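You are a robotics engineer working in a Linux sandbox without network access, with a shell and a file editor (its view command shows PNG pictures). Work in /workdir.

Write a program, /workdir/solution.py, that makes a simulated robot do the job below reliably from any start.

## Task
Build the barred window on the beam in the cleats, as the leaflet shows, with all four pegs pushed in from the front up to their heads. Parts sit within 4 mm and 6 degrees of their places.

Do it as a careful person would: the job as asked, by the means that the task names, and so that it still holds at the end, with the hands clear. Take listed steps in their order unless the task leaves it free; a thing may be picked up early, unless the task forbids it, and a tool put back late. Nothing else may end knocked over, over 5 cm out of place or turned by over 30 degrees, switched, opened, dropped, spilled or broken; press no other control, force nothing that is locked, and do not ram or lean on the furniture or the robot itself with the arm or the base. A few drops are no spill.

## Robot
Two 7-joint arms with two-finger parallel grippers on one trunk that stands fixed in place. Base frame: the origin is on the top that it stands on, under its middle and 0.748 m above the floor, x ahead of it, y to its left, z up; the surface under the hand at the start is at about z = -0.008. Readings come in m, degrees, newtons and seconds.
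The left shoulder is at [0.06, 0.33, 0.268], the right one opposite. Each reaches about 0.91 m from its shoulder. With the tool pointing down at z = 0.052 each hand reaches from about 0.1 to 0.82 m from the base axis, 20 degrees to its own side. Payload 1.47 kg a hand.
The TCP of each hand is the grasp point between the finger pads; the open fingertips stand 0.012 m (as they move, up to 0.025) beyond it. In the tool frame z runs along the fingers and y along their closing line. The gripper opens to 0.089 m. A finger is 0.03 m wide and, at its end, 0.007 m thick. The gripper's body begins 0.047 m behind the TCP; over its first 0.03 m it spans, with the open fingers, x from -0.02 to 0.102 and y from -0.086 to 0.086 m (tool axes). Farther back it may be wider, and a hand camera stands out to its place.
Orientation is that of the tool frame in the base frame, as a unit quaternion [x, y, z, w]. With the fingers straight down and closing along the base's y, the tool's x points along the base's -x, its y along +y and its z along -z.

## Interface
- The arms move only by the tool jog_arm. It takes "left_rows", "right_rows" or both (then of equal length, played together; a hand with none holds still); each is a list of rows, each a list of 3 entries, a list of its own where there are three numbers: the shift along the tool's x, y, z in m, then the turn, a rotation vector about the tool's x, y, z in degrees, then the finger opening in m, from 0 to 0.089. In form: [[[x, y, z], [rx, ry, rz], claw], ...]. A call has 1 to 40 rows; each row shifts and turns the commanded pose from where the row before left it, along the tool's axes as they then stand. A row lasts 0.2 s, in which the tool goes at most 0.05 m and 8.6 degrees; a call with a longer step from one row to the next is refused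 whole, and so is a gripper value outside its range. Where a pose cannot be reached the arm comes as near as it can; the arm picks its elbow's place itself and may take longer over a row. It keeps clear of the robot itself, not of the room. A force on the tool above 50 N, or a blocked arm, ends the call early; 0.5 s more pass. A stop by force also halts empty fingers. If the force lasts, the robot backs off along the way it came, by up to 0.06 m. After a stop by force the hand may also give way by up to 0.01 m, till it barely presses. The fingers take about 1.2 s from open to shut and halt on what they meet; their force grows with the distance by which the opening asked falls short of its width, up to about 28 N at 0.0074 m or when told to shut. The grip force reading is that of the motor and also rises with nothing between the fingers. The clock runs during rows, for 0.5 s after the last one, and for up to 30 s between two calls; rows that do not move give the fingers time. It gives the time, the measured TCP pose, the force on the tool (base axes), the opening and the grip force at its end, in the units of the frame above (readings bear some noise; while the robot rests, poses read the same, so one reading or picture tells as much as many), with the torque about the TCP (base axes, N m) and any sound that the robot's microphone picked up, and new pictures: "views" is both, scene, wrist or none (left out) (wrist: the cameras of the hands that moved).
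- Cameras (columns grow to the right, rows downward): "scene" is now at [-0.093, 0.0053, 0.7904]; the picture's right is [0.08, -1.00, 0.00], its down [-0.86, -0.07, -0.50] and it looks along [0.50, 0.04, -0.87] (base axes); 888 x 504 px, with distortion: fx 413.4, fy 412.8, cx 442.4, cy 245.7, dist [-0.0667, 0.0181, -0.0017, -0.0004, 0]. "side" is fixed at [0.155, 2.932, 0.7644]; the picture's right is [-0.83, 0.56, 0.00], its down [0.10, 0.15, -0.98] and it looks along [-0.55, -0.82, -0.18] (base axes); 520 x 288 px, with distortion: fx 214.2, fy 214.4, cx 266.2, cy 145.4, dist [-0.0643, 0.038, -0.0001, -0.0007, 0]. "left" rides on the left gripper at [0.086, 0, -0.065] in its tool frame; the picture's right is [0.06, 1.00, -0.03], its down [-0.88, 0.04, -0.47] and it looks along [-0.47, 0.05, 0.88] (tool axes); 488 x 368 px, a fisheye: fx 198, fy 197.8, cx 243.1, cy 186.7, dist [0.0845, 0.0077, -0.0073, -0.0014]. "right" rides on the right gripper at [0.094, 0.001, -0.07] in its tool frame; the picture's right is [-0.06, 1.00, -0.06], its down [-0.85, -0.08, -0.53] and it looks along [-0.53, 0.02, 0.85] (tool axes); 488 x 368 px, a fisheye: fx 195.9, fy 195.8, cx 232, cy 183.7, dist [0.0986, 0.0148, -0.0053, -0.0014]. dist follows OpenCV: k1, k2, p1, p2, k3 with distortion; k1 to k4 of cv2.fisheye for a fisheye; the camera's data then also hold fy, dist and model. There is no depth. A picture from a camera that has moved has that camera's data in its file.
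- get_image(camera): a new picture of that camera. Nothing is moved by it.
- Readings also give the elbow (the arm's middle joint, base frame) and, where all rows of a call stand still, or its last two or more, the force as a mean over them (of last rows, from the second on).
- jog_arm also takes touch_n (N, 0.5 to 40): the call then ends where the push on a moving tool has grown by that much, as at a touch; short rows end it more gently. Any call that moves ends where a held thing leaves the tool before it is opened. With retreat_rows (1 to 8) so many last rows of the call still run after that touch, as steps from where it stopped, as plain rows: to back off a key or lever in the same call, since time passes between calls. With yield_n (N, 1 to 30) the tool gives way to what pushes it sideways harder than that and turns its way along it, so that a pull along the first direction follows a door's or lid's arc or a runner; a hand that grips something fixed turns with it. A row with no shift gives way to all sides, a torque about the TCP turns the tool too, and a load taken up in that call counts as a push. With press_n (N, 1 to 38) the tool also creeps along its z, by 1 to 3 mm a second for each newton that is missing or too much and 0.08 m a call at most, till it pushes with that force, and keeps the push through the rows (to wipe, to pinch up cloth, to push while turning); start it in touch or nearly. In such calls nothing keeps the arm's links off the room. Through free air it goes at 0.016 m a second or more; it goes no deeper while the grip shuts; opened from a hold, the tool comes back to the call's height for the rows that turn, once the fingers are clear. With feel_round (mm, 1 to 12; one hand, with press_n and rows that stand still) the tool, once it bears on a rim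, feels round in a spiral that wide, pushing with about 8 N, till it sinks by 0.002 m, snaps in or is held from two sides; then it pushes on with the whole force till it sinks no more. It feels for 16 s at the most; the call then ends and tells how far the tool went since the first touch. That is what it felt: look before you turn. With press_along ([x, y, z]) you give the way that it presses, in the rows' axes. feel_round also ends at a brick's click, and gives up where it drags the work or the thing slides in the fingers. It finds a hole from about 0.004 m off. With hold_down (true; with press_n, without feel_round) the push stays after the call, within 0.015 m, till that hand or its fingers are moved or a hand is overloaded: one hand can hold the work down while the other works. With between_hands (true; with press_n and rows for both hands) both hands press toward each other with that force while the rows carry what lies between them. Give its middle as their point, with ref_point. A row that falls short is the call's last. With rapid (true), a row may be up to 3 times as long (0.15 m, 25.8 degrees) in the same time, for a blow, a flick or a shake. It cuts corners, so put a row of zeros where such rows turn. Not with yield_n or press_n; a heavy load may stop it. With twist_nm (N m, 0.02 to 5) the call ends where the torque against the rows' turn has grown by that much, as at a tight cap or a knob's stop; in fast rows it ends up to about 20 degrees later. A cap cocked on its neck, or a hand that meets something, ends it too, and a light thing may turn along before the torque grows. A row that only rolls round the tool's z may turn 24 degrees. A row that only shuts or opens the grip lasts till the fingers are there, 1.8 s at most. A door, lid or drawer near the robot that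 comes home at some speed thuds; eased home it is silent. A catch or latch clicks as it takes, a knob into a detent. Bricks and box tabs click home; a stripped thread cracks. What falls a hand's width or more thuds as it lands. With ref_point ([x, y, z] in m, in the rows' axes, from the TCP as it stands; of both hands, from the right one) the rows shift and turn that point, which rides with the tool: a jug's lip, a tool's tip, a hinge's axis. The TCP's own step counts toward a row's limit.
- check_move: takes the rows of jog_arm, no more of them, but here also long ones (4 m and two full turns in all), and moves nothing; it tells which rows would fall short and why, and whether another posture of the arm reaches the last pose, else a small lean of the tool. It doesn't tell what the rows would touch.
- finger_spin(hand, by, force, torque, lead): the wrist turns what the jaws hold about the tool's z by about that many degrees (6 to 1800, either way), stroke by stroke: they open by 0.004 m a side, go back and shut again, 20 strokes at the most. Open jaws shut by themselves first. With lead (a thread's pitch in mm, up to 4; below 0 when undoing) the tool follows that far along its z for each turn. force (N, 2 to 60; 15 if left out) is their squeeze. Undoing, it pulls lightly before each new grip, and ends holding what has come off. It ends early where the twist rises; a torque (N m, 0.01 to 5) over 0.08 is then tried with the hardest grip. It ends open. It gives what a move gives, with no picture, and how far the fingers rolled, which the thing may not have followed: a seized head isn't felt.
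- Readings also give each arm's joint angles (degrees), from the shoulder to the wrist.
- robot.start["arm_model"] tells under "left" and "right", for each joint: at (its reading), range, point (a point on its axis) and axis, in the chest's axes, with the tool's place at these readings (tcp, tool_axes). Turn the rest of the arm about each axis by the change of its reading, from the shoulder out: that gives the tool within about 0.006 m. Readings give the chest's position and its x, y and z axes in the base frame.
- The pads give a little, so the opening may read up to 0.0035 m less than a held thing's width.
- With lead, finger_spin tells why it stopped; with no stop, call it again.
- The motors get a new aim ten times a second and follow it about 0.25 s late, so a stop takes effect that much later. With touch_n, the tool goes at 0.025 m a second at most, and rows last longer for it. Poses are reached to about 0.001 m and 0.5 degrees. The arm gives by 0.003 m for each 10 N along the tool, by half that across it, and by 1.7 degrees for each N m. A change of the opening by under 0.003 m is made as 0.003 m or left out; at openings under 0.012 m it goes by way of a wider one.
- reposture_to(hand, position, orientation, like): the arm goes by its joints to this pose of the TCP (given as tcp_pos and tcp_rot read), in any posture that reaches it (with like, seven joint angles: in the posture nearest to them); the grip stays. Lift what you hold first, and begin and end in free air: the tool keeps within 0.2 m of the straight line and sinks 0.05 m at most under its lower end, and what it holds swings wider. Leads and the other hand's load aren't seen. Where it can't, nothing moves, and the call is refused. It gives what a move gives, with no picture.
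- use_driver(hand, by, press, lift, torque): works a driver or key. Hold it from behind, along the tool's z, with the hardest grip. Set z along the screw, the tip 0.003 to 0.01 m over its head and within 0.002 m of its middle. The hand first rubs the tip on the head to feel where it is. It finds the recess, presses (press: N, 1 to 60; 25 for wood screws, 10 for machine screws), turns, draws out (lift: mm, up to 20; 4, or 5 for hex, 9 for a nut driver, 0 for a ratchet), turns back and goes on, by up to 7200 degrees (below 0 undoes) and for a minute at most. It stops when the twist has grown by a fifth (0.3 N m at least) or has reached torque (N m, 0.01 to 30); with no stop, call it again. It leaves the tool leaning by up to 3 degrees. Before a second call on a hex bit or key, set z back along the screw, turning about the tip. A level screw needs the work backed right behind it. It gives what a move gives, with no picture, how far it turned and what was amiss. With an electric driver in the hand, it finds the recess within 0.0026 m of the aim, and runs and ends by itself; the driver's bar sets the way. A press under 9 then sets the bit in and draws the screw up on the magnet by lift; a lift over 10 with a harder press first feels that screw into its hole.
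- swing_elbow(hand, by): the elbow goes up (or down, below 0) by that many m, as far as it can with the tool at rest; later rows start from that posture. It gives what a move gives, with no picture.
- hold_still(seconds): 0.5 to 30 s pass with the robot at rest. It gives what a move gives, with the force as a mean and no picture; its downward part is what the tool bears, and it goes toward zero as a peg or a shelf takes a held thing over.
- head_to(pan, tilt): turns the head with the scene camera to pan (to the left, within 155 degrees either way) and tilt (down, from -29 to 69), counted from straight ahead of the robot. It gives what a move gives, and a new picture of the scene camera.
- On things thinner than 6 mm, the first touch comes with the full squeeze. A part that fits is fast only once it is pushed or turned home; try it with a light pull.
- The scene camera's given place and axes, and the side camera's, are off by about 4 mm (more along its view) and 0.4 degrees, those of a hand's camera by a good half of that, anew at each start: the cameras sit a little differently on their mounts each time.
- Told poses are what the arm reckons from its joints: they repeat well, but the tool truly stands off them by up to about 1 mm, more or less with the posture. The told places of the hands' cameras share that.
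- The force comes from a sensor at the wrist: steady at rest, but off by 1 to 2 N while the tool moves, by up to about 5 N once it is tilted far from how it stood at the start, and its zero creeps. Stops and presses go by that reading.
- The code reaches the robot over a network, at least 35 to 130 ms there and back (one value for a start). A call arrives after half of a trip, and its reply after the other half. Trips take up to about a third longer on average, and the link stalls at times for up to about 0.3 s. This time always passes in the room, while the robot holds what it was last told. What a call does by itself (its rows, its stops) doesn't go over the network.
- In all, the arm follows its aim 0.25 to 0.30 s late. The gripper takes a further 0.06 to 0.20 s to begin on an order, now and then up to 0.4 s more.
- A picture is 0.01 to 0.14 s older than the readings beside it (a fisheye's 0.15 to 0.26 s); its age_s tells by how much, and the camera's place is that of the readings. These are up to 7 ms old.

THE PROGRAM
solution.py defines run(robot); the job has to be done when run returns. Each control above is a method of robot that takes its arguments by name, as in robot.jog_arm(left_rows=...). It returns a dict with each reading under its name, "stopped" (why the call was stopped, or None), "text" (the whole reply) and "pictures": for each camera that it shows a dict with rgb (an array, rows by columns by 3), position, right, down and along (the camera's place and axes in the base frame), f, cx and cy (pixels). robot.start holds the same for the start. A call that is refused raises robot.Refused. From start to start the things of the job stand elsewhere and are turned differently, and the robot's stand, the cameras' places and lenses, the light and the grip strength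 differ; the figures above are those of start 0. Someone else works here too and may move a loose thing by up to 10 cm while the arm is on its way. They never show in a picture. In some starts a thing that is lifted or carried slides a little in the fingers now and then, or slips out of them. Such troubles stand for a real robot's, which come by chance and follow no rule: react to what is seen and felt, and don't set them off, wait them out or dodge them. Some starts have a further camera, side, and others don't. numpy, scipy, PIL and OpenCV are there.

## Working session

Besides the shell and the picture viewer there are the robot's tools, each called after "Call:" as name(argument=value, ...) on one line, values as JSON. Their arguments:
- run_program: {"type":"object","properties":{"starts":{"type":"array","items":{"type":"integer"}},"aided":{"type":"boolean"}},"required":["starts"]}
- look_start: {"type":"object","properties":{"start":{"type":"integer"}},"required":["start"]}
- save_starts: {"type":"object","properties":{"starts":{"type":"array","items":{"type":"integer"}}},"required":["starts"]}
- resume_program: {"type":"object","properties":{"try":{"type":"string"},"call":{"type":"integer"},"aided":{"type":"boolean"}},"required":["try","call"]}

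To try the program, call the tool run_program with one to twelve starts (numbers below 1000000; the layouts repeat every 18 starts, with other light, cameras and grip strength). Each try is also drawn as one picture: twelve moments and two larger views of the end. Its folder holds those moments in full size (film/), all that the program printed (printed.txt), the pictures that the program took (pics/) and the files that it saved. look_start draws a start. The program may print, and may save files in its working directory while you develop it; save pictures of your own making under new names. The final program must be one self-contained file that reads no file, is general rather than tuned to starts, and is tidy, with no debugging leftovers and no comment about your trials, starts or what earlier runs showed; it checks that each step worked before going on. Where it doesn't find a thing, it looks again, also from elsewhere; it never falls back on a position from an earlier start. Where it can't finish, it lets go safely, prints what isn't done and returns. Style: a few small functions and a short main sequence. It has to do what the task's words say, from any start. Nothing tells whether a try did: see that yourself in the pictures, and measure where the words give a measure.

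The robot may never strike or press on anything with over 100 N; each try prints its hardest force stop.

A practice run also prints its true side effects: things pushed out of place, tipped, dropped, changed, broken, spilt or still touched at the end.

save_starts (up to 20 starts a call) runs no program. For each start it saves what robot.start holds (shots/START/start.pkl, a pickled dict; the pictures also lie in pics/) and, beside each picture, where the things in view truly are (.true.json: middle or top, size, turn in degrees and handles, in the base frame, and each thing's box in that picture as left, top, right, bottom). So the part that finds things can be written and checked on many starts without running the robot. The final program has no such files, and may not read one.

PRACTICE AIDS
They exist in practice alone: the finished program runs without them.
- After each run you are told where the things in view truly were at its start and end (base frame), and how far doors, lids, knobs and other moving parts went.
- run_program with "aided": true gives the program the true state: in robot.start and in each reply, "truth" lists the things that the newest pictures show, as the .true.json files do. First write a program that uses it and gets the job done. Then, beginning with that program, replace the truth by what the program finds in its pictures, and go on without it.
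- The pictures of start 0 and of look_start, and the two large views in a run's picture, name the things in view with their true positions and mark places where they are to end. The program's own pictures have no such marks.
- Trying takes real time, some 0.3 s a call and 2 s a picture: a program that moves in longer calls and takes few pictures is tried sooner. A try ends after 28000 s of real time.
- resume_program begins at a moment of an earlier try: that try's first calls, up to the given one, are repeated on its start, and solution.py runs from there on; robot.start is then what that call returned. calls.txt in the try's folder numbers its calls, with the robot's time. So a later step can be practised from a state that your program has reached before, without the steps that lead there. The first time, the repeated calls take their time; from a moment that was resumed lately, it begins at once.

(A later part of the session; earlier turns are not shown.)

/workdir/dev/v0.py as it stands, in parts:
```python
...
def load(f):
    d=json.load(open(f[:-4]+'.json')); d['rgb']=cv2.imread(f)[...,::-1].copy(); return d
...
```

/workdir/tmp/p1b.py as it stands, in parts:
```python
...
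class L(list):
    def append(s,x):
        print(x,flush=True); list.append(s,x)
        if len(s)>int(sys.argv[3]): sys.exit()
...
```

```bash
cd /workdir && sed -n 1,165p src/k_main.py; grep -n "peg" src/c_shapes.py | head -20
```

```text
# ---------------------------------------------------------------- the job

Step = namedtuple("Step", "kind x z entry leeway reach")  # reach: how far off the part's mates stand
STEPS = [*(Step("post", side * POST_X, 0.115, 0.03, 0, 0) for side in SIDES),
         *(Step("bar", x, 0.115, 0.021, 0, 0) for x in BAR_X[::-1]),
         *(Step("collar", x, 0.062, 0.171, 0.138, 0.02) for x in BAR_X[[0, -1]]),
         Step("strap", 0, 0.087, 0.127, 0.088, 0.13),
         *(Step("collar", x, 0.112, 0.121, 0.088, 0.02) for x in BAR_X[[0, -1]]),
         Step("strap", 0, 0.137, 0.077, 0.038, 0.13),
         Step("top beam", 0, 0.21, 0.03, 0, 0.2),
         *(Step("peg", side * POST_X, z, 0.048, 0.033, z) for z, side in product((0.024, 0.206), SIDES))]
LEANS = np.array([shift(z=-0.085) @ turn(X, back) @ turn(Y, right) @ shift(z=0.085)  # of a bar in its hole
                  for back, right in product((0, -2, 2), repeat=2)])
PATIENCE = 1300  # seconds after which a step is given up


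def place_of(site, step):
    """Pegs come from the front, all else from above."""
    y, out, kinds = (-0.033, -site.beam.pose[:3, 1], ["top beam"]) if step.kind == "peg" else (0, Z, ["bar", "post"])
    mates = [part for part in site.built
             if part.kind in kinds and np.linalg.norm((part.centre - site.point(step.x, 0))[:2]) < step.reach]
    part, entry = Part(step.kind, site.at(step.x, y, step.z), site.beam.scale), step.entry * site.beam.scale
    mouth = part.centre + (entry + ((carry(part.pose, part.corners) - part.centre) @ out).min()) * out
    to_foot, to_mast = min(np.linalg.norm(mouth - arm.stem[0, :3]) for arm in site.arms), np.linalg.norm(mouth)
    hover, veer = {"peg": 0.009, "bar": 0.042}.get(part.kind, 0.032), (12 * (to_foot < 0.23), 7 * (to_mast < 0.29))
    return Place(part.pose, out, entry, step.leeway * part.scale, mates, hover, mouth, veer)


def follow_board(site, views):
    """Sees whether a push has slid the board, and if so, notes where all that is on it has gone."""
    def trial(back):
        beam = site.beam.moved(site.at(0, back, 0))
        free = [(beam, *level(beam, (6, 6, 0), (0, 0, 2)))]
        return fit(free, views, site.parts(site.beam), (9, *FAR))[0] - back, beam

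    support, beam = best(map(trial, (0, 0.007, 0.014)))
    slid = beam.pose @ inverse(site.beam.pose)
    log("BOARD", round(support, 2), ((inverse(site.beam.pose) @ beam.pose)[:2, 3] * 1000).round(1), round(apart(slid, UPRIGHT)[1], 2))
    if support > 0.45 and np.abs(carry(beam.pose - site.beam.pose, beam.corners)).max() > 0.0025:
        for part in site.parts() + site.lost:
            part.pose = slid @ part.pose


def seen_out(site, part, place, views):
    """How far the views show a part to stand out of its seat; None where they don't show it on its way in."""
    def trial(at):
        guess = part.moved(at)
        return fit_beside(site, guess, level(guess, 2, 1.5), (), views, evidence)[0], guess.pose

    evidence = in_sight(part.moved(place.seat), views, site.parts())
    way_in = pose(np.outer(np.arange(0, place.entry, 0.004), place.out)) @ place.seat
    support, seen = best(map(trial, place.seat @ LEANS if part.kind == "bar" else way_in))
    log("SEEN", part.kind, round(support, 2), views and ((inverse(place.seat) @ seen)[:3, 3] * 1000).round(1), views and np.degrees(rotvec(inverse(place.seat) @ seen)).round(1)); dump(views, [part.moved(seen), site.beam], "c")
    out, aside = out_and_aside(seen, place)
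    if support < (0.45 if part.kind == "peg" else 0.52) or aside > 0.005:
        return None
    part.pose = seen
    return out


def inspect(site, part, step):
    """Looks with both hands, if need be twice, how far a part stands out of its seat; None if it isn't there."""
    for slant in (0.6, RANDOM.uniform(-0.8, 0.1)):
        views, place = [], place_of(site, step)
        site.keep_out = swept(place.seat @ part.solids, (place.leeway + SLACK) * place.out)
        for arm, side in zip(site.arms, SIDES):
            views += look_at(site, arm, place.seat[:3, 3], 0.15 + 0.5 * part.corners.max(),
                             (-slant * side, 1, -0.7), (-slant * side, -1, -0.7))
        if not views:
            raise NoWay(f"the {part.kind} can't be looked at")
        if part.kind == "peg":
            follow_board(site, views)
        if (out := seen_out(site, part, place_of(site, step), views)) is not None:
            site.keep_out = NO_BOXES
            return out
    return None


def bring_home(site, part, step):
    """Looks whether a part that was let go is in its place, and pushes it in. Tells whether it is home.

    A bar drops home by itself. One that has come to lean in its hole counts as loose, and is set in anew.
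    """
    out, aside = out_and_aside(part.pose, place_of(site, step))
    if aside > 0.04 or (part.kind == "peg" and out > step.entry * part.scale):
        return False
    for force in (15, 20, 26, None):
        out, place = inspect(site, part, step), place_of(site, step)
        if out is None:
            return False
        if part.kind == "bar" and lean(part.pose[:3, 2]) > 2.6:
            site.find(part, part)
            return False
        if part.kind == "bar" or out < 0.0025:
            site.lost.remove(part)
            site.built.insert(STEPS.index(step), part.moved(place.seat))
            return True
        if force:
            press_home(site, part, place, force)
    raise Trouble(f"a {part.kind} won't go home")


def plan_clearing(site, part, doubt):
    """A plan to move a part that is in the way to where it can be fetched in its turn, or None."""
    step = next(step for step in STEPS[::-1] if step.kind == part.kind)
    return plan_stopover(site, part, place_of(site, step), doubt, set())


def carry_out(site, plan):
    logplan(site, plan)
    take(site, plan)
    (put_in if plan.place.entry else set_down)(site, plan.arm, plan.place)


def free_up(site, parts, doubt):
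    """Takes away what hems in one of these parts, or drags that one out. They then have to be looked for again."""
    neighbours = [other for other, part in product(site.loose, parts)
                  if other not in parts and clearance(other.boxes()[None], part.boxes())[0] < 0.015]
    plan = cheapest((plan_clearing(site, other, doubt) for other in neighbours), np.inf)
    if plan:
        carry_out(site, plan)
    elif parts:
        dislodge(site, RANDOM.choice(parts))
    for part in parts:
        site.lose(part, doubted=not plan)


def check_mates(site, place):
    """Makes sure once more of those mates at a place onto which nothing has been built."""
    covered = [mate for step in STEPS[:len(site.built)] for mate in place_of(site, step).mates]
    for step, part in zip(STEPS, list(site.built)):
        if part in place.mates and part not in covered:
            site.built.remove(part)
            site.lost.append(part)
            persist(site, build_in, step)


def plan_fetching(site, parts, place, doubt):
    """A plan that takes one of the parts to a place, or to a stopover on the way there; or None."""
    hopeless, ready = set(), [part for part in parts if not overturned(part)]
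    plan = cheapest((plan_move(site, part, part.pose, place, doubt, hopeless) for part in ready), 2 + doubt)
    if plan and plan.cost < 4 + 2 * doubt:
        return plan
    stopover = cheapest((plan_stopover(site, part, place, doubt, hopeless) for part in parts), np.inf)
    return cheapest([plan, stopover], 0)


def build_in(site, step, doubt):
    """One move toward having a part in its place. Tells whether it is in."""
    for part in [part for part in site.lost[::-1] if part.kind == step.kind]:
        if bring_home(site, part, step):
            return True
        if part in site.lost:
            look_for(site, part)
    place = place_of(site, step)
    distances = {part: apart(part.pose, place.seat)[0] for part in site.loose if part.kind == step.kind}
    parts = [part for part in distances if distances[part] < 0.015] or sorted(distances, key=distances.get)
    if not (plan := plan_fetching(site, parts, place, doubt)):
        free_up(site, parts, doubt)
        raise Trouble(f"no {step.kind} can be gripped")
    carry_out(site, plan)
    if plan.arm.load:
        empty_hands(site)
86:def peg_shape():
95:    "bar": bar_shape(), "collar": collar_shape(), "strap": strap_shape(), "peg": peg_shape()}.items()}
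99:         "strap": [UPRIGHT], "top beam": [UPRIGHT], "peg": [turn(Z, 90)]}
102:    "strap": (-0.8, -0.12, -0.2), "peg": (0.4, -0.03, 0.2)}
110:     box((-0.11, 0.11), (-0.077, -0.067), (0, 0.004))]                                        # peg rail
157:        slim = 0.65 if self.kind in ("bar", "collar", "peg") else 0.9
```

```bash
cd /workdir && sed -n 80,95p src/c_shapes.py && cat > tmp/pegs.py <<'EOF'
import sys, json, glob, numpy as np, cv2
T = {  # true posts (two) and top beam at the end
160:([0.302,-0.162],[0.373,-0.476],0.118,0.211),161:([0.314,0.089],[0.337,0.396],0.114,0.203),
162:([0.319,-0.092],[0.279,0.211],0.108,0.196),163:([0.283,0.007],[0.278,0.324],0.115,0.206),
164:([0.324,-0.014],[0.401,-0.309],0.108,0.196),165:([0.355,-0.088],[0.293,0.222],0.119,0.21),
166:([0.34,0.261],[0.296,-0.044],0.11,0.199),167:([0.315,-0.008],[0.394,-0.313],0.114,0.205),
168:([0.415,0.242],[0.238,-0.026],0.111,0.204),169:([0.319,0.003],[0.286,-0.315],0.118,0.21),
170:([0.34,0.374],[0.331,0.05],0.121,0.215),171:([0.315,-0.079],[0.392,-0.398],0.122,0.216)}
def proj(c,P):
    R=np.array([c['right'],c['down'],c['along']]); q=(np.atleast_2d(P)-c['position'])@R.T
    r=np.hypot(q[:,0],q[:,1]); th=np.arctan2(r,q[:,2]); k=c['dist']
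    d=th*(1+k[0]*th**2+k[1]*th**4+k[2]*th**6+k[3]*th**8)
    return np.c_[c['cx']+c['f']*d*q[:,0]/r,c['cy']+c['fy']*d*q[:,1]/r],th
rows=[]
for s in map(int,sys.argv[1:]):
    a,b,zp,zt=T[s]; a,b=np.array(a+[0]),np.array(b+[0])
    if a[1]<b[1]: a,b=b,a
    sc=np.linalg.norm(a-b)/0.33; x=(b-a)/np.linalg.norm(b-a); front=np.cross(x,[0,0,1.])
    if front[0]>0: front=-front
    sc=(zt-zp)/0.095
    d=glob.glob(f'runs/05[67]_start{s}')[0]
    js=sorted(glob.glob(d+'/pics/*_left.json')+glob.glob(d+'/pics/*_right.json'),key=lambda f:int(f.split('/')[-1].split('_')[0]))
    tiles=[]
    for z in (zp-0.091*sc,zp+0.091*sc):
        for p in (a,b):
            face=p+[0,0,z]+0.018*sc*front; got=[]
            for j in js[::-1]:
                c=json.load(open(j)); v=np.array(c['position'])-face; dist=np.linalg.norm(v)
                uv,th=proj(c,face)
                if dist<0.25 and th[0]<0.62 and v@front>-0.01: got.append((j,c,dist,uv[0]))
                if len(got)==2: break
            for j,c,dist,uv in got:
                im=cv2.imread(j[:-4]+'png'); half=0.035/dist*c['f']; k=90/half
                M=np.array([[k,0,90-k*uv[0]],[0,k,90-k*uv[1]]]); t=cv2.warpAffine(im,M,(180,180),flags=cv2.INTER_CUBIC)
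                t=np.clip(t*(200/np.percentile(t,98)),0,255).astype(np.uint8)
                for q,col in zip(proj(c,[face,face+0.02*front])[0],((0,255,0),(0,0,255))):
                    cv2.circle(t,tuple((M@np.r_[q,1]).round().astype(int)),2,col,-1)
                cv2.putText(t,f"{s} {j.split('/')[-1][:-5]}",(2,12),0,0.4,(0,255,255),1); tiles.append(t)
            tiles+=[np.zeros((180,180,3),np.uint8)]*(2-len(got))
    rows.append(np.hstack(tiles))
cv2.imwrite(f'tmp/pegs{sys.argv[1]}.png',np.vstack(rows))
EOF
python tmp/pegs.py 160 161 162 163 164 165; python tmp/pegs.py 166 167 168 169 170 171; grep -n "POST_X =\|^def beam_shape" -A6 src/c_shapes.py | head -30
```

```text
def strap_shape():
    solid = box((-0.128, 0.128), (-0.0125, 0.0125), (-0.003, 0.003))
    return [block_edges(solid)] + [ring_edges(x * X + k * 0.003 * Z, k * Z, 0.0068)
                                   for x, k in product(BAR_X, SIDES)], [solid]


def peg_shape():
    solids = [box(*[(-0.008, 0.008)] * 3), box((-0.004, 0.004), (0.008, 0.056), (-0.004, 0.004))]
    shaft = [rod_edges(a * Y, b * Y, radius) for a, b, radius in (
        (0.009, 0.028, 0.004), (0.028, 0.046, 0.004), (0.0485, 0.0495, 0.0035), (0.0525, 0.0535, 0.0024))]
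    return [block_edges(solids[0]), *shaft, ring_edges(0.056 * Y, Y, 0.0015, hole=False)], solids


SHAPES = {kind: (np.vstack(edges), np.array(solids)) for kind, (edges, solids) in {
    "beam": beam_shape(0.225, 0.04, 0), "top beam": beam_shape(0.205, -0.02, 0.02), "post": post_shape(),
    "bar": bar_shape(), "collar": collar_shape(), "strap": strap_shape(), "peg": peg_shape()}.items()}
44:POST_X = 0.165
45-
46-
47:def beam_shape(half, face, back):
48-    """A beam with its holes in the face at this height."""
49-    solid, out = box((-half, half), (-0.025, 0.025), (face, back)), np.sign(face - back) * Z
50-    edges = [block_edges(solid)] + [ring_edges(x * X + face * Z, out, 0.006) for x in BAR_X]
51-    edges += [oblong_edges(i * POST_X * X + face * Z, out, 0.0127, 0.0087) for i in SIDES]
52-    edges += [ring_edges(i * POST_X * X + j * 0.025 * Y + face * Z - 0.016 * out, j * Y, 0.0042)
53-              for i, j in product(SIDES, SIDES)]
```

View /workdir/tmp/pegs160.png

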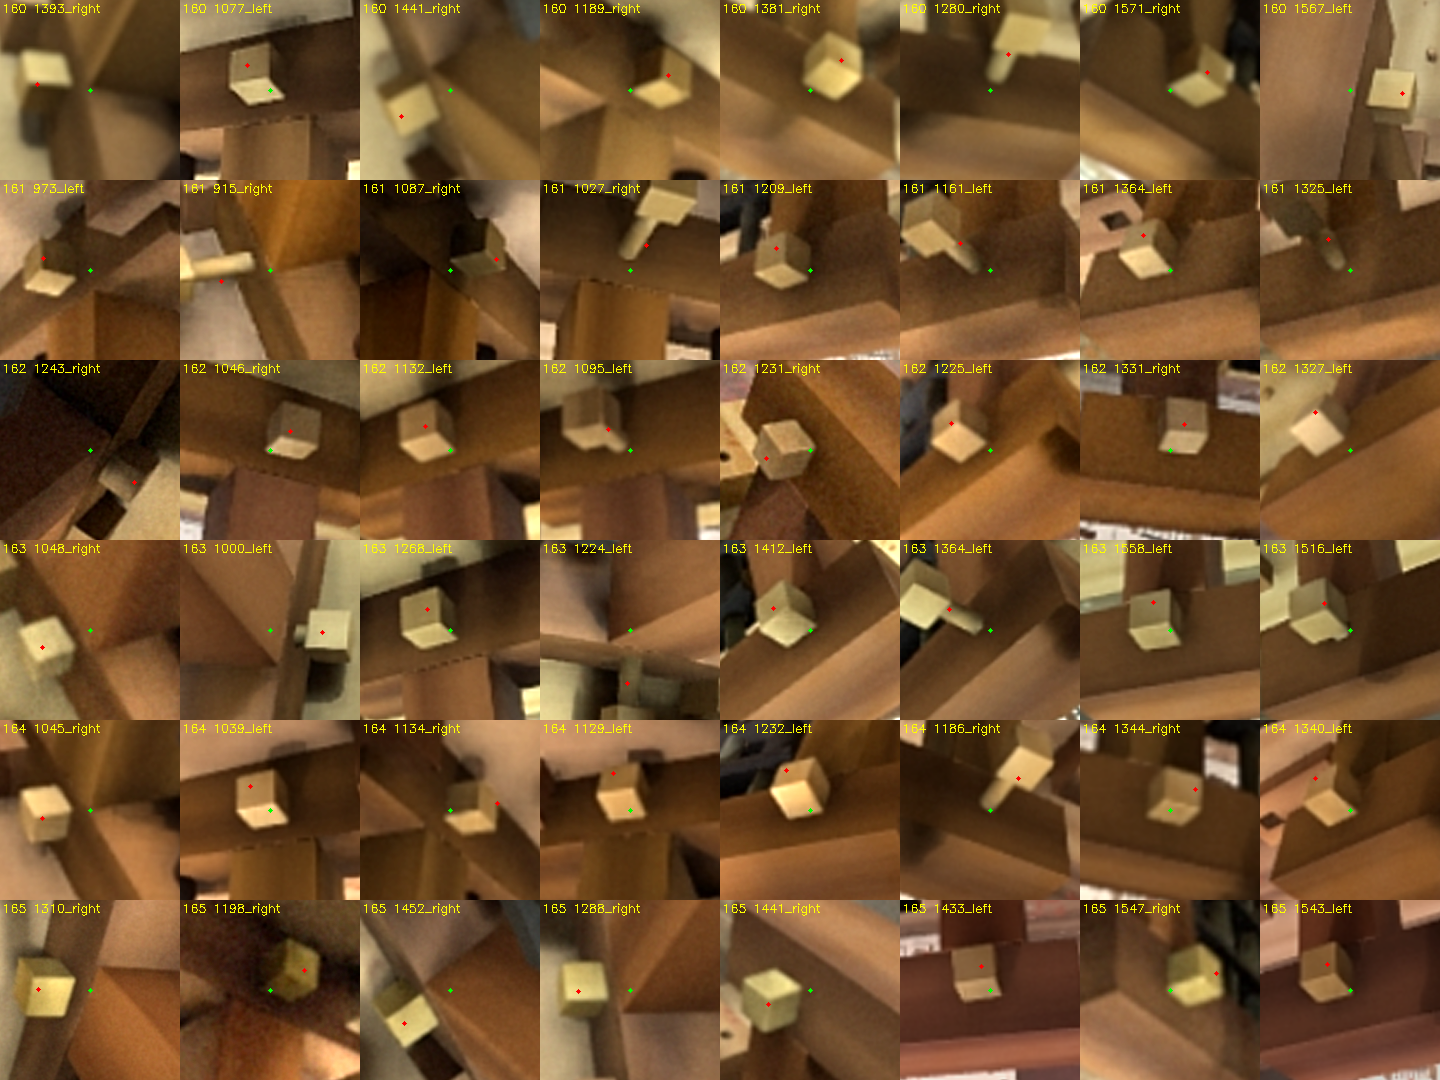

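View /workdir/tmp/pegs166.png

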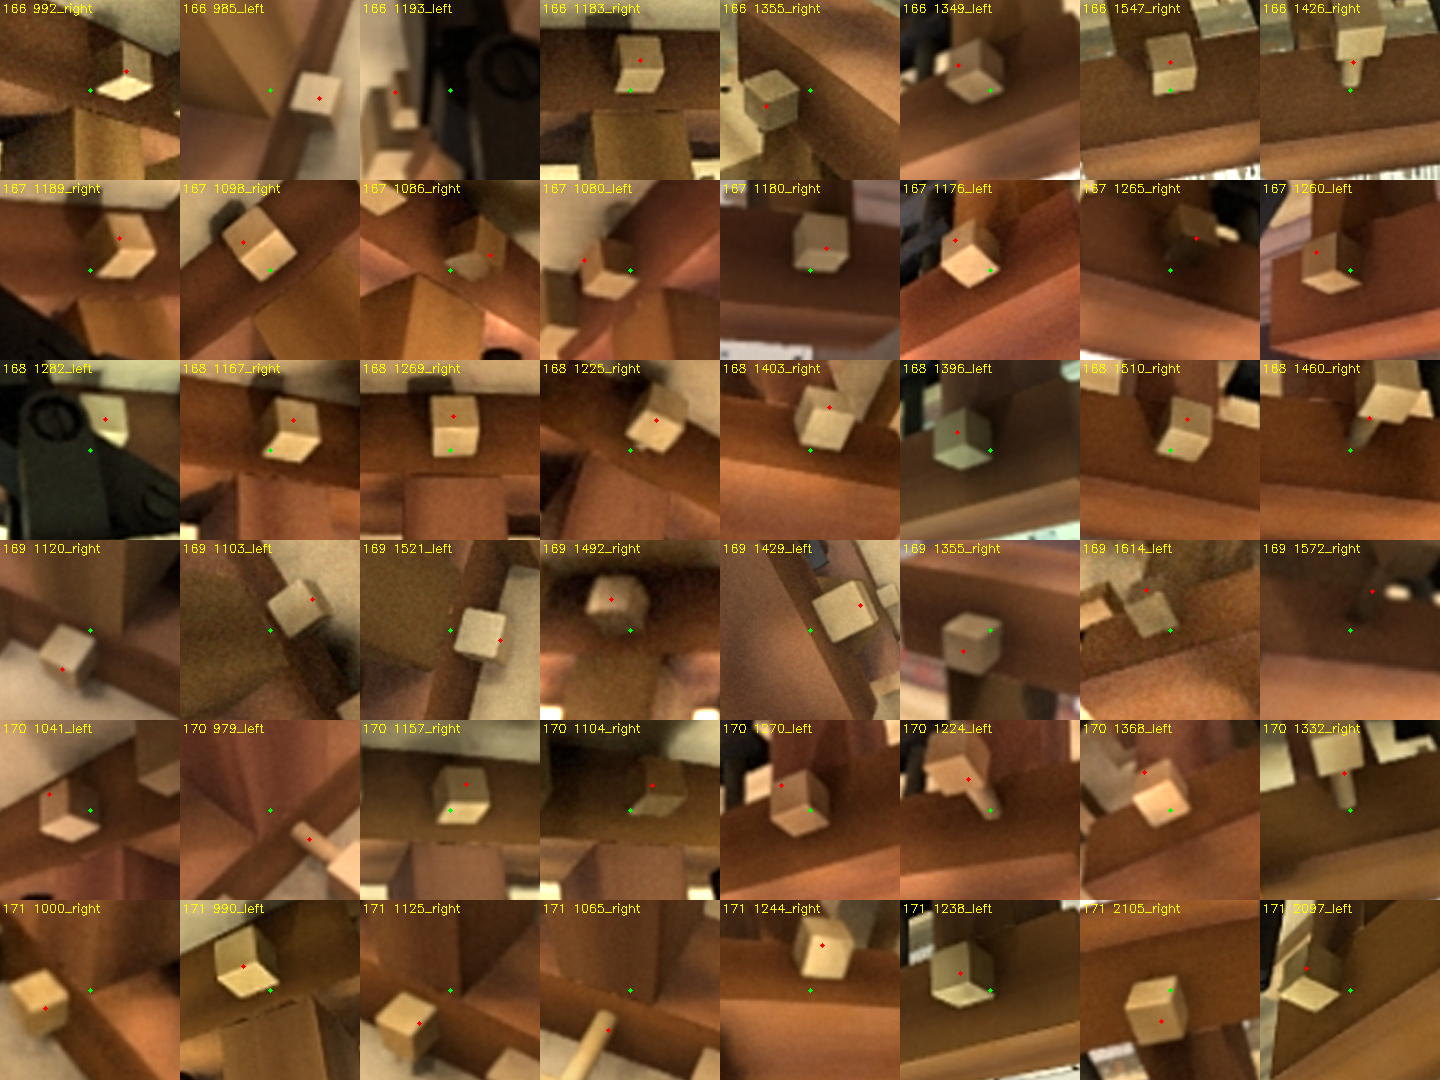

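```bash
cd /workdir && ls runs/057_start166/pics/*.png | sed 's/.*\///' | sort -n | tail -16 | tr '\n' ' '; echo; tail -135 runs/057_start166/calls.txt | awk '{printf "%s:%s:%s ", $1,$2,substr($4,1,3)}'; echo; cat src/e_arm.py | sed -n 1,159p; cat > tmp/sheet.py <<'EOF'
import sys,glob,cv2,numpy as np
d,a,b,cols,sc=sys.argv[1],int(sys.argv[2]),int(sys.argv[3]),int(sys.argv[4]),float(sys.argv[5])
fs=sorted([f for f in glob.glob(d+'/pics/*.png') if a<=int(f.split('/')[-1].split('_')[0])<=b],key=lambda f:int(f.split('/')[-1].split('_')[0]))
ts=[]
for f in fs:
    t=cv2.resize(cv2.imread(f),(int(488*sc),int(368*sc)),interpolation=cv2.INTER_AREA); cv2.putText(t,f.split('/')[-1][:-4],(2,12),0,0.4,(0,255,255),1); ts.append(t)
ts+=[ts[0]*0]*(-len(ts)%cols)
cv2.imwrite(sys.argv[6],np.vstack([np.hstack(ts[i:i+cols]) for i in range(0,len(ts),cols)]))
EOF
python tmp/sheet.py runs/057_start166 1400 1600 3 1 tmp/m.png; python tmp/sheet.py runs/057_start171 1250 2200 8 0.4 tmp/m2.png
```

```text
1193_left.png 1207_left.png 1208_right.png 1272_left.png 1275_right.png 1349_left.png 1355_right.png 1368_right.png 1381_right.png 1382_left.png 1384_right.png 1385_left.png 1423_left.png 1426_right.png 1543_left.png 1547_right.png 
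1351:2048.7:che 1352:2050.6:jog 1353:2050.7:get 1354:2051.7:che 1355:2053.8:jog 1356:2053.9:get 1357:2057.0:che 1358:2057.8:jog 1359:2060.9:rep 1360:2060.9:che 1361:2062.8:jog 1362:2064.0:jog 1363:2064.3:che 1364:2065.1:jog 1365:2067.3:rep 1366:2067.3:che 1367:2068.9:jog 1368:2070.9:jog 1369:2071.7:jog 1370:2072.5:jog 1371:2073.2:jog 1372:2074.0:jog 1373:2074.8:jog 1374:2075.5:jog 1375:2076.3:jog 1376:2077.0:jog 1377:2077.8:jog 1378:2078.6:jog 1379:2079.3:jog 1380:2080.1:jog 1381:2080.9:jog 1382:2081.6:jog 1383:2083.4:jog 1384:2084.2:jog 1385:2084.9:jog 1386:2085.7:jog 1387:2086.4:jog 1388:2087.2:jog 1389:2088.0:jog 1390:2088.7:jog 1391:2089.5:jog 1392:2091.3:jog 1393:2092.0:jog 1394:2092.8:jog 1395:2093.6:jog 1396:2094.3:jog 1397:2095.1:jog 1398:2095.8:jog 1399:2096.6:jog 1400:2097.4:jog 1401:2098.9:jog 1402:2099.7:jog 1403:2100.5:jog 1404:2101.2:jog 1405:2102.0:jog 1406:2102.8:jog 1407:2103.5:jog 1408:2104.3:jog 1409:2105.1:jog 1410:2105.8:jog 1411:2107.6:jog 1412:2108.3:jog 1413:2109.1:jog 1414:2109.9:jog 1415:2110.6:jog 1416:2111.4:jog 1417:2112.2:jog 1418:2112.9:jog 1419:2113.7:jog 1420:2114.5:jog 1421:2115.2:jog 1422:2116.0:jog 1423:2116.8:jog 1424:2118.3:jog 1425:2119.1:jog 1426:2119.8:jog 1427:2120.6:jog 1428:2121.3:jog 1429:2122.1:jog 1430:2122.9:jog 1431:2123.6:jog 1432:2124.4:jog 1433:2125.2:jog 1434:2125.9:jog 1435:2126.7:jog 1436:2128.2:jog 1437:2129.0:jog 1438:2129.8:jog 1439:2130.5:jog 1440:2131.3:jog 1441:2132.1:jog 1442:2132.8:jog 1443:2133.6:jog 1444:2135.2:jog 1445:2135.9:jog 1446:2136.7:jog 1447:2137.5:jog 1448:2138.2:jog 1449:2139.0:jog 1450:2139.8:jog 1451:2140.5:jog 1452:2141.3:jog 1453:2142.1:jog 1454:2142.8:jog 1455:2144.6:jog 1456:2145.3:jog 1457:2146.1:jog 1458:2146.9:jog 1459:2147.6:jog 1460:2148.4:jog 1461:2149.2:jog 1462:2149.9:jog 1463:2150.7:jog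 1464:2151.4:jog 1465:2152.4:jog 1466:2154.0:jog 1467:2154.8:che 1468:2155.6:jog 1469:2158.3:rep 1470:2158.3:che 1471:2159.5:jog 1472:2159.6:get 1473:2165.3:che 1474:2167.1:jog 1475:2169.3:jog 1476:2169.3:get 1477:2170.3:che 1478:2172.5:jog 1479:2174.8:jog 1480:2177.2:jog 1481:2177.9:che 1482:2178.7:jog 1483:2182.1:rep 1484:2182.1:che 1485:2184.1:jog 


# ---------------------------------------------------------------- the robot

WIDE = 0.089
DOWN = turn(Y, 180)
MAST = np.array([box((-0.05, 0.05), (-0.05, 0.05), (-0.02, 0.078)), box((-0.03, 0.075), (-0.027, 0.027), (0.078, 0.1)),
                 turn(Y, -8) @ box((-0.04, 0.03), (-0.027, 0.027), (0.1, 0.85))]
                + [box((-0.03, 0.14), (k * 0.262, k * 0.398), (-0.02, 0)) for k in SIDES]     # the arms' plates
                + [box((-0.035, 0.01), (k * 0.3, k * 0.36), (0, 0.04)) for k in SIDES])       # and plugs
COLUMN = np.array([turn(Z, yaw) @ box((-r, r), (-0.55 * r, 0.55 * r), z) for yaw in (0, 60, 120)
                   for r, z in ((0.062, (-0.27, -0.25)), (0.046, (-0.27, -0.05)))])
HAND_BALLS = np.array([(0, 0, -back, 0.04) for back in (0.24, 0.19, 0.14, 0.1)]
                      + [(0, k * 0.047, -0.06, 0.015) for k in SIDES] + [(0, 0, -back, 0.025) for back in (0.035, 0)]
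                      + [(0.097, 0, -0.08, 0.022)])


def fingertip(opening):
    """How far the fingertips stand beyond the TCP."""
    return np.sqrt(0.055 ** 2 - (opening / 2 - 0.009) ** 2) - 0.03


class Arm:
    """An arm with its gripper and camera: aim is the commanded pose of the tool, pose the measured one."""

    def __init__(self, robot, name):
        start = robot.start
        self.robot, self.name = robot, name
        self.chain = Chain(start["arm_model"][name], pose(start["chest position"], np.transpose(start["chest axes"])))
        self.column = pose(self.chain.shoulder) @ COLUMN
        self.stem = np.array([(*self.chain.shoulder[:2], z, 0.055) for z in np.arange(0.02, 0.27, 0.04)])
        self.read(start)
        self.aim, self.claw = self.pose, float(min(self.opening, WIDE))
        self.mount, self.camera_error = inverse(self.pose) @ camera_pose(start["pictures"][name]), np.zeros(6)
        self.load, self.hold, self.refused = None, None, NO_POSTURES

    def read(self, reply):
        keys = "tcp_pos", "tcp_rot", "wrist_force", "wrist_torque", "opening", "joint angles"
        position, rotation, force, self.torque, self.opening, joints = (
            np.array(reply[f"{self.name}_{key}"]) for key in keys)
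        self.pose, self.time = pose(position, Rotation.from_quat(rotation).as_matrix()), reply["time_s"]
        self.force, self.q = np.array(reply.get(f"{self.name}_mean force", force)), np.radians(joints)

    def picture(self):
        picture = self.robot.get_image(camera=self.name)["pictures"][self.name]
        self.pose = camera_pose(picture) @ inverse(self.mount)
        return picture

    def hand(self, opening):
        """Boxes round the hand, in the tool's frame."""
        side, tip = opening / 2, fingertip(opening)
        boxes = [box((-0.022, 0.034), (-0.052, 0.052), (-0.08, -0.047)),
                 box((-0.039, 0.039), (-0.052, 0.052), (-0.29, -0.08)),
                 box((-0.062, 0.07), (-0.018, 0.018), (-0.125, -0.078)),
                 self.mount @ box((-0.015, 0.015), (-0.015, 0.015), (-0.03, 0.002))]
        for k in SIDES:
            boxes += [box((-x, x), (k * side, k * (side + y)), z) for x, y, z in (
                (0.016, 0.007, (tip - 0.042, tip)), (0.012, 0.013, (tip - 0.042, tip - 0.01)),
                (0.016, 0.026, (tip - 0.058, tip - 0.038)), (0.008, 0.056 - 0.14 * opening, (-0.085, tip - 0.052)))]
        return np.array(boxes)

    def riding(self):
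        """Boxes round the hand and its load, in the tool's frame."""
        return np.vstack([self.hand(self.opening), self.hold @ self.load.solids if self.load else NO_BOXES])

    def balls(self, q):
        """The arm with its hand and load in these postures, much as the robot reckons when it keeps clear of itself."""
        (T, links), riding = self.chain.links(q), HAND_BALLS
        if self.load:
            riding = np.vstack([riding, np.insert(carry(self.hold, self.load.spine(7)), 3, 0.01, -1)])
        return np.hstack([links, np.insert(carry(T, riding[:, :3]), 3, riding[:, 3], -1)])

    def boxes(self):
        """Boxes round the whole arm as it stands."""
        links = self.chain.links(self.q[None])[1][0]
        return np.vstack([self.column, cubes(links), self.pose @ self.hand(self.opening)])

    def rows(self, goals):
        steps = inverse(np.vstack([self.aim[None], goals[:-1]])) @ goals
        return [[step[:3, 3].tolist(), np.degrees(rotvec(step)).tolist(), self.claw] for step in steps]

    def move(self, *way, step=0.045, rest=0, **touch):
        """Takes the tool along a way, then rests for so many rows. Tells whether nothing stopped it."""
        goals = densify([self.aim, *way, *way[-1:] * rest], step)
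        for chunk in np.array_split(goals, (len(goals) + 39) // 40):
            reply = self.robot.jog_arm(**{f"{self.name}_rows": self.rows(chunk)}, **touch)
            self.read(reply)
            distance, degrees = (0, 0) if touch and not reply["stopped"] else apart(self.pose, chunk[-1])
            kept_turn = degrees < 1.5 and (not reply["stopped"] or apart(self.aim, chunk[-1])[1] < 0.01)
            self.aim = pose((self.pose if reply["stopped"] or distance > 0.003 else chunk[-1])[:3, 3],
                            (chunk[-1] if kept_turn else self.pose)[:3, :3])
            if reply["stopped"] or distance > 0.02 or degrees > 5:
                return False
        return True

    def glide(self, *way, **options):
        """A move through free air, with one correction if it ends a little off."""
        if not (self.move(*way, **options) and (np.allclose(self.aim, way[-1]) or self.move(way[-1], **options))):
            raise Trouble("the arm was stopped on its way")

    def feel(self, by, force, step=0.003):
        """Shifts the tool slowly, in one call, till it meets that force. Tells whether it got to the end."""
        return self.move(pose(by) @ self.aim, step=max(step, np.linalg.norm(by) / 39), touch_n=force)

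    def hop(self, spot, way):
        """Lifts the tool off what it has met along a way, and sets it on lightly at a spot beside that."""
        there = pose(spot, self.aim[:3, :3])
        off = pose(((spot - self.aim[:3, 3]) @ way - 0.0025) * way) @ self.aim
        return self.move(off, off, pose(-0.0025 * way) @ there, pose(0.0015 * way) @ there, step=0.005, touch_n=40)

    def push(self, by, force, torque=np.inf):
        """Shifts the tool as far as that force, or that torque about the closing line, takes it, then eases off.

        From the first touch it goes step by step and gives way to what pushes it sideways. A load that sticks
        hops round in a growing circle till it sinks or is held from the side. At last the tool wriggles.
        """
        way, end, free_force, free_torque = unit(by), self.pose[:3, 3] + by, self.force, self.torque
        circle = carry(turn(way, 137.5 * np.arange(26)), unit(np.cross(way, X + Z))[None])[:, 0]
        self.feel(by, 3, 0.002)
        spot, stuck, going = self.pose[:3, 3], 0, True
        while going and (to_go := (end - self.pose[:3, 3]) @ way) > 0.001 and stuck < (24 if to_go > 0.003 else 4):
            felt, twisting = self.force - free_force, abs((self.torque - free_torque) @ self.pose[:3, 1])
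            sideways, sunk = felt - felt @ way * way, (self.pose[:3, 3] - spot) @ way > 0.001
            held = stuck > 4 and (np.linalg.norm(sideways) > 4 or not self.load)
            spot, stuck = (self.pose[:3, 3], 1) if sunk else (spot, max(stuck + 1, 20 * held))
            groping = 4 < stuck < 20
            spare = min((3.5 if groping else force) + felt @ way, 25 * (torque - twisting))
            if groping and spare < 2:
                going = self.hop(spot + 0.0006 * (stuck - 4) ** 0.75 * circle[stuck], way)
            else:
                aside = 0.001 * sideways / max(np.linalg.norm(sideways), 2.5) + 0.002 * circle[stuck] * (stuck > 20)
                going = self.feel(np.clip(0.0004 * spare, -0.003, min(to_go + 0.001, 0.003)) * way + aside, 40, 0.005)
        self.feel((self.pose - self.aim)[:3, 3], 40, 0.005)

    def grip(self, opening):
        self.claw = float(opening)
        self.move(self.aim)

    def objection(self, way):
        """What the robot itself finds amiss with a way; empty if nothing."""
        try:
            reply = self.robot.check_move(**{f"{self.name}_rows": self.rows(np.array(way))})
        except self.robot.Refused:
            return "refused"
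        return reply["text"] if f"{self.name} hand would fall short" in reply else ""

    def reposture(self, q):
        """Goes by the joints to a posture; tells whether the robot agreed to."""
        goal = self.chain.forward(q[None])[0][0]
        try:
            self.read(self.robot.reposture_to(
                hand=self.name, position=goal[:3, 3].tolist(), like=np.degrees(q).tolist(),
                orientation=Rotation.from_matrix(goal[:3, :3]).as_quat().tolist()))
        except self.robot.Refused:
            return False
        self.aim = goal if apart(goal, self.pose)[0] < 0.005 else self.pose
        if self.aim is not goal:
            raise Trouble("the arm was stopped on its way")
        return True
```

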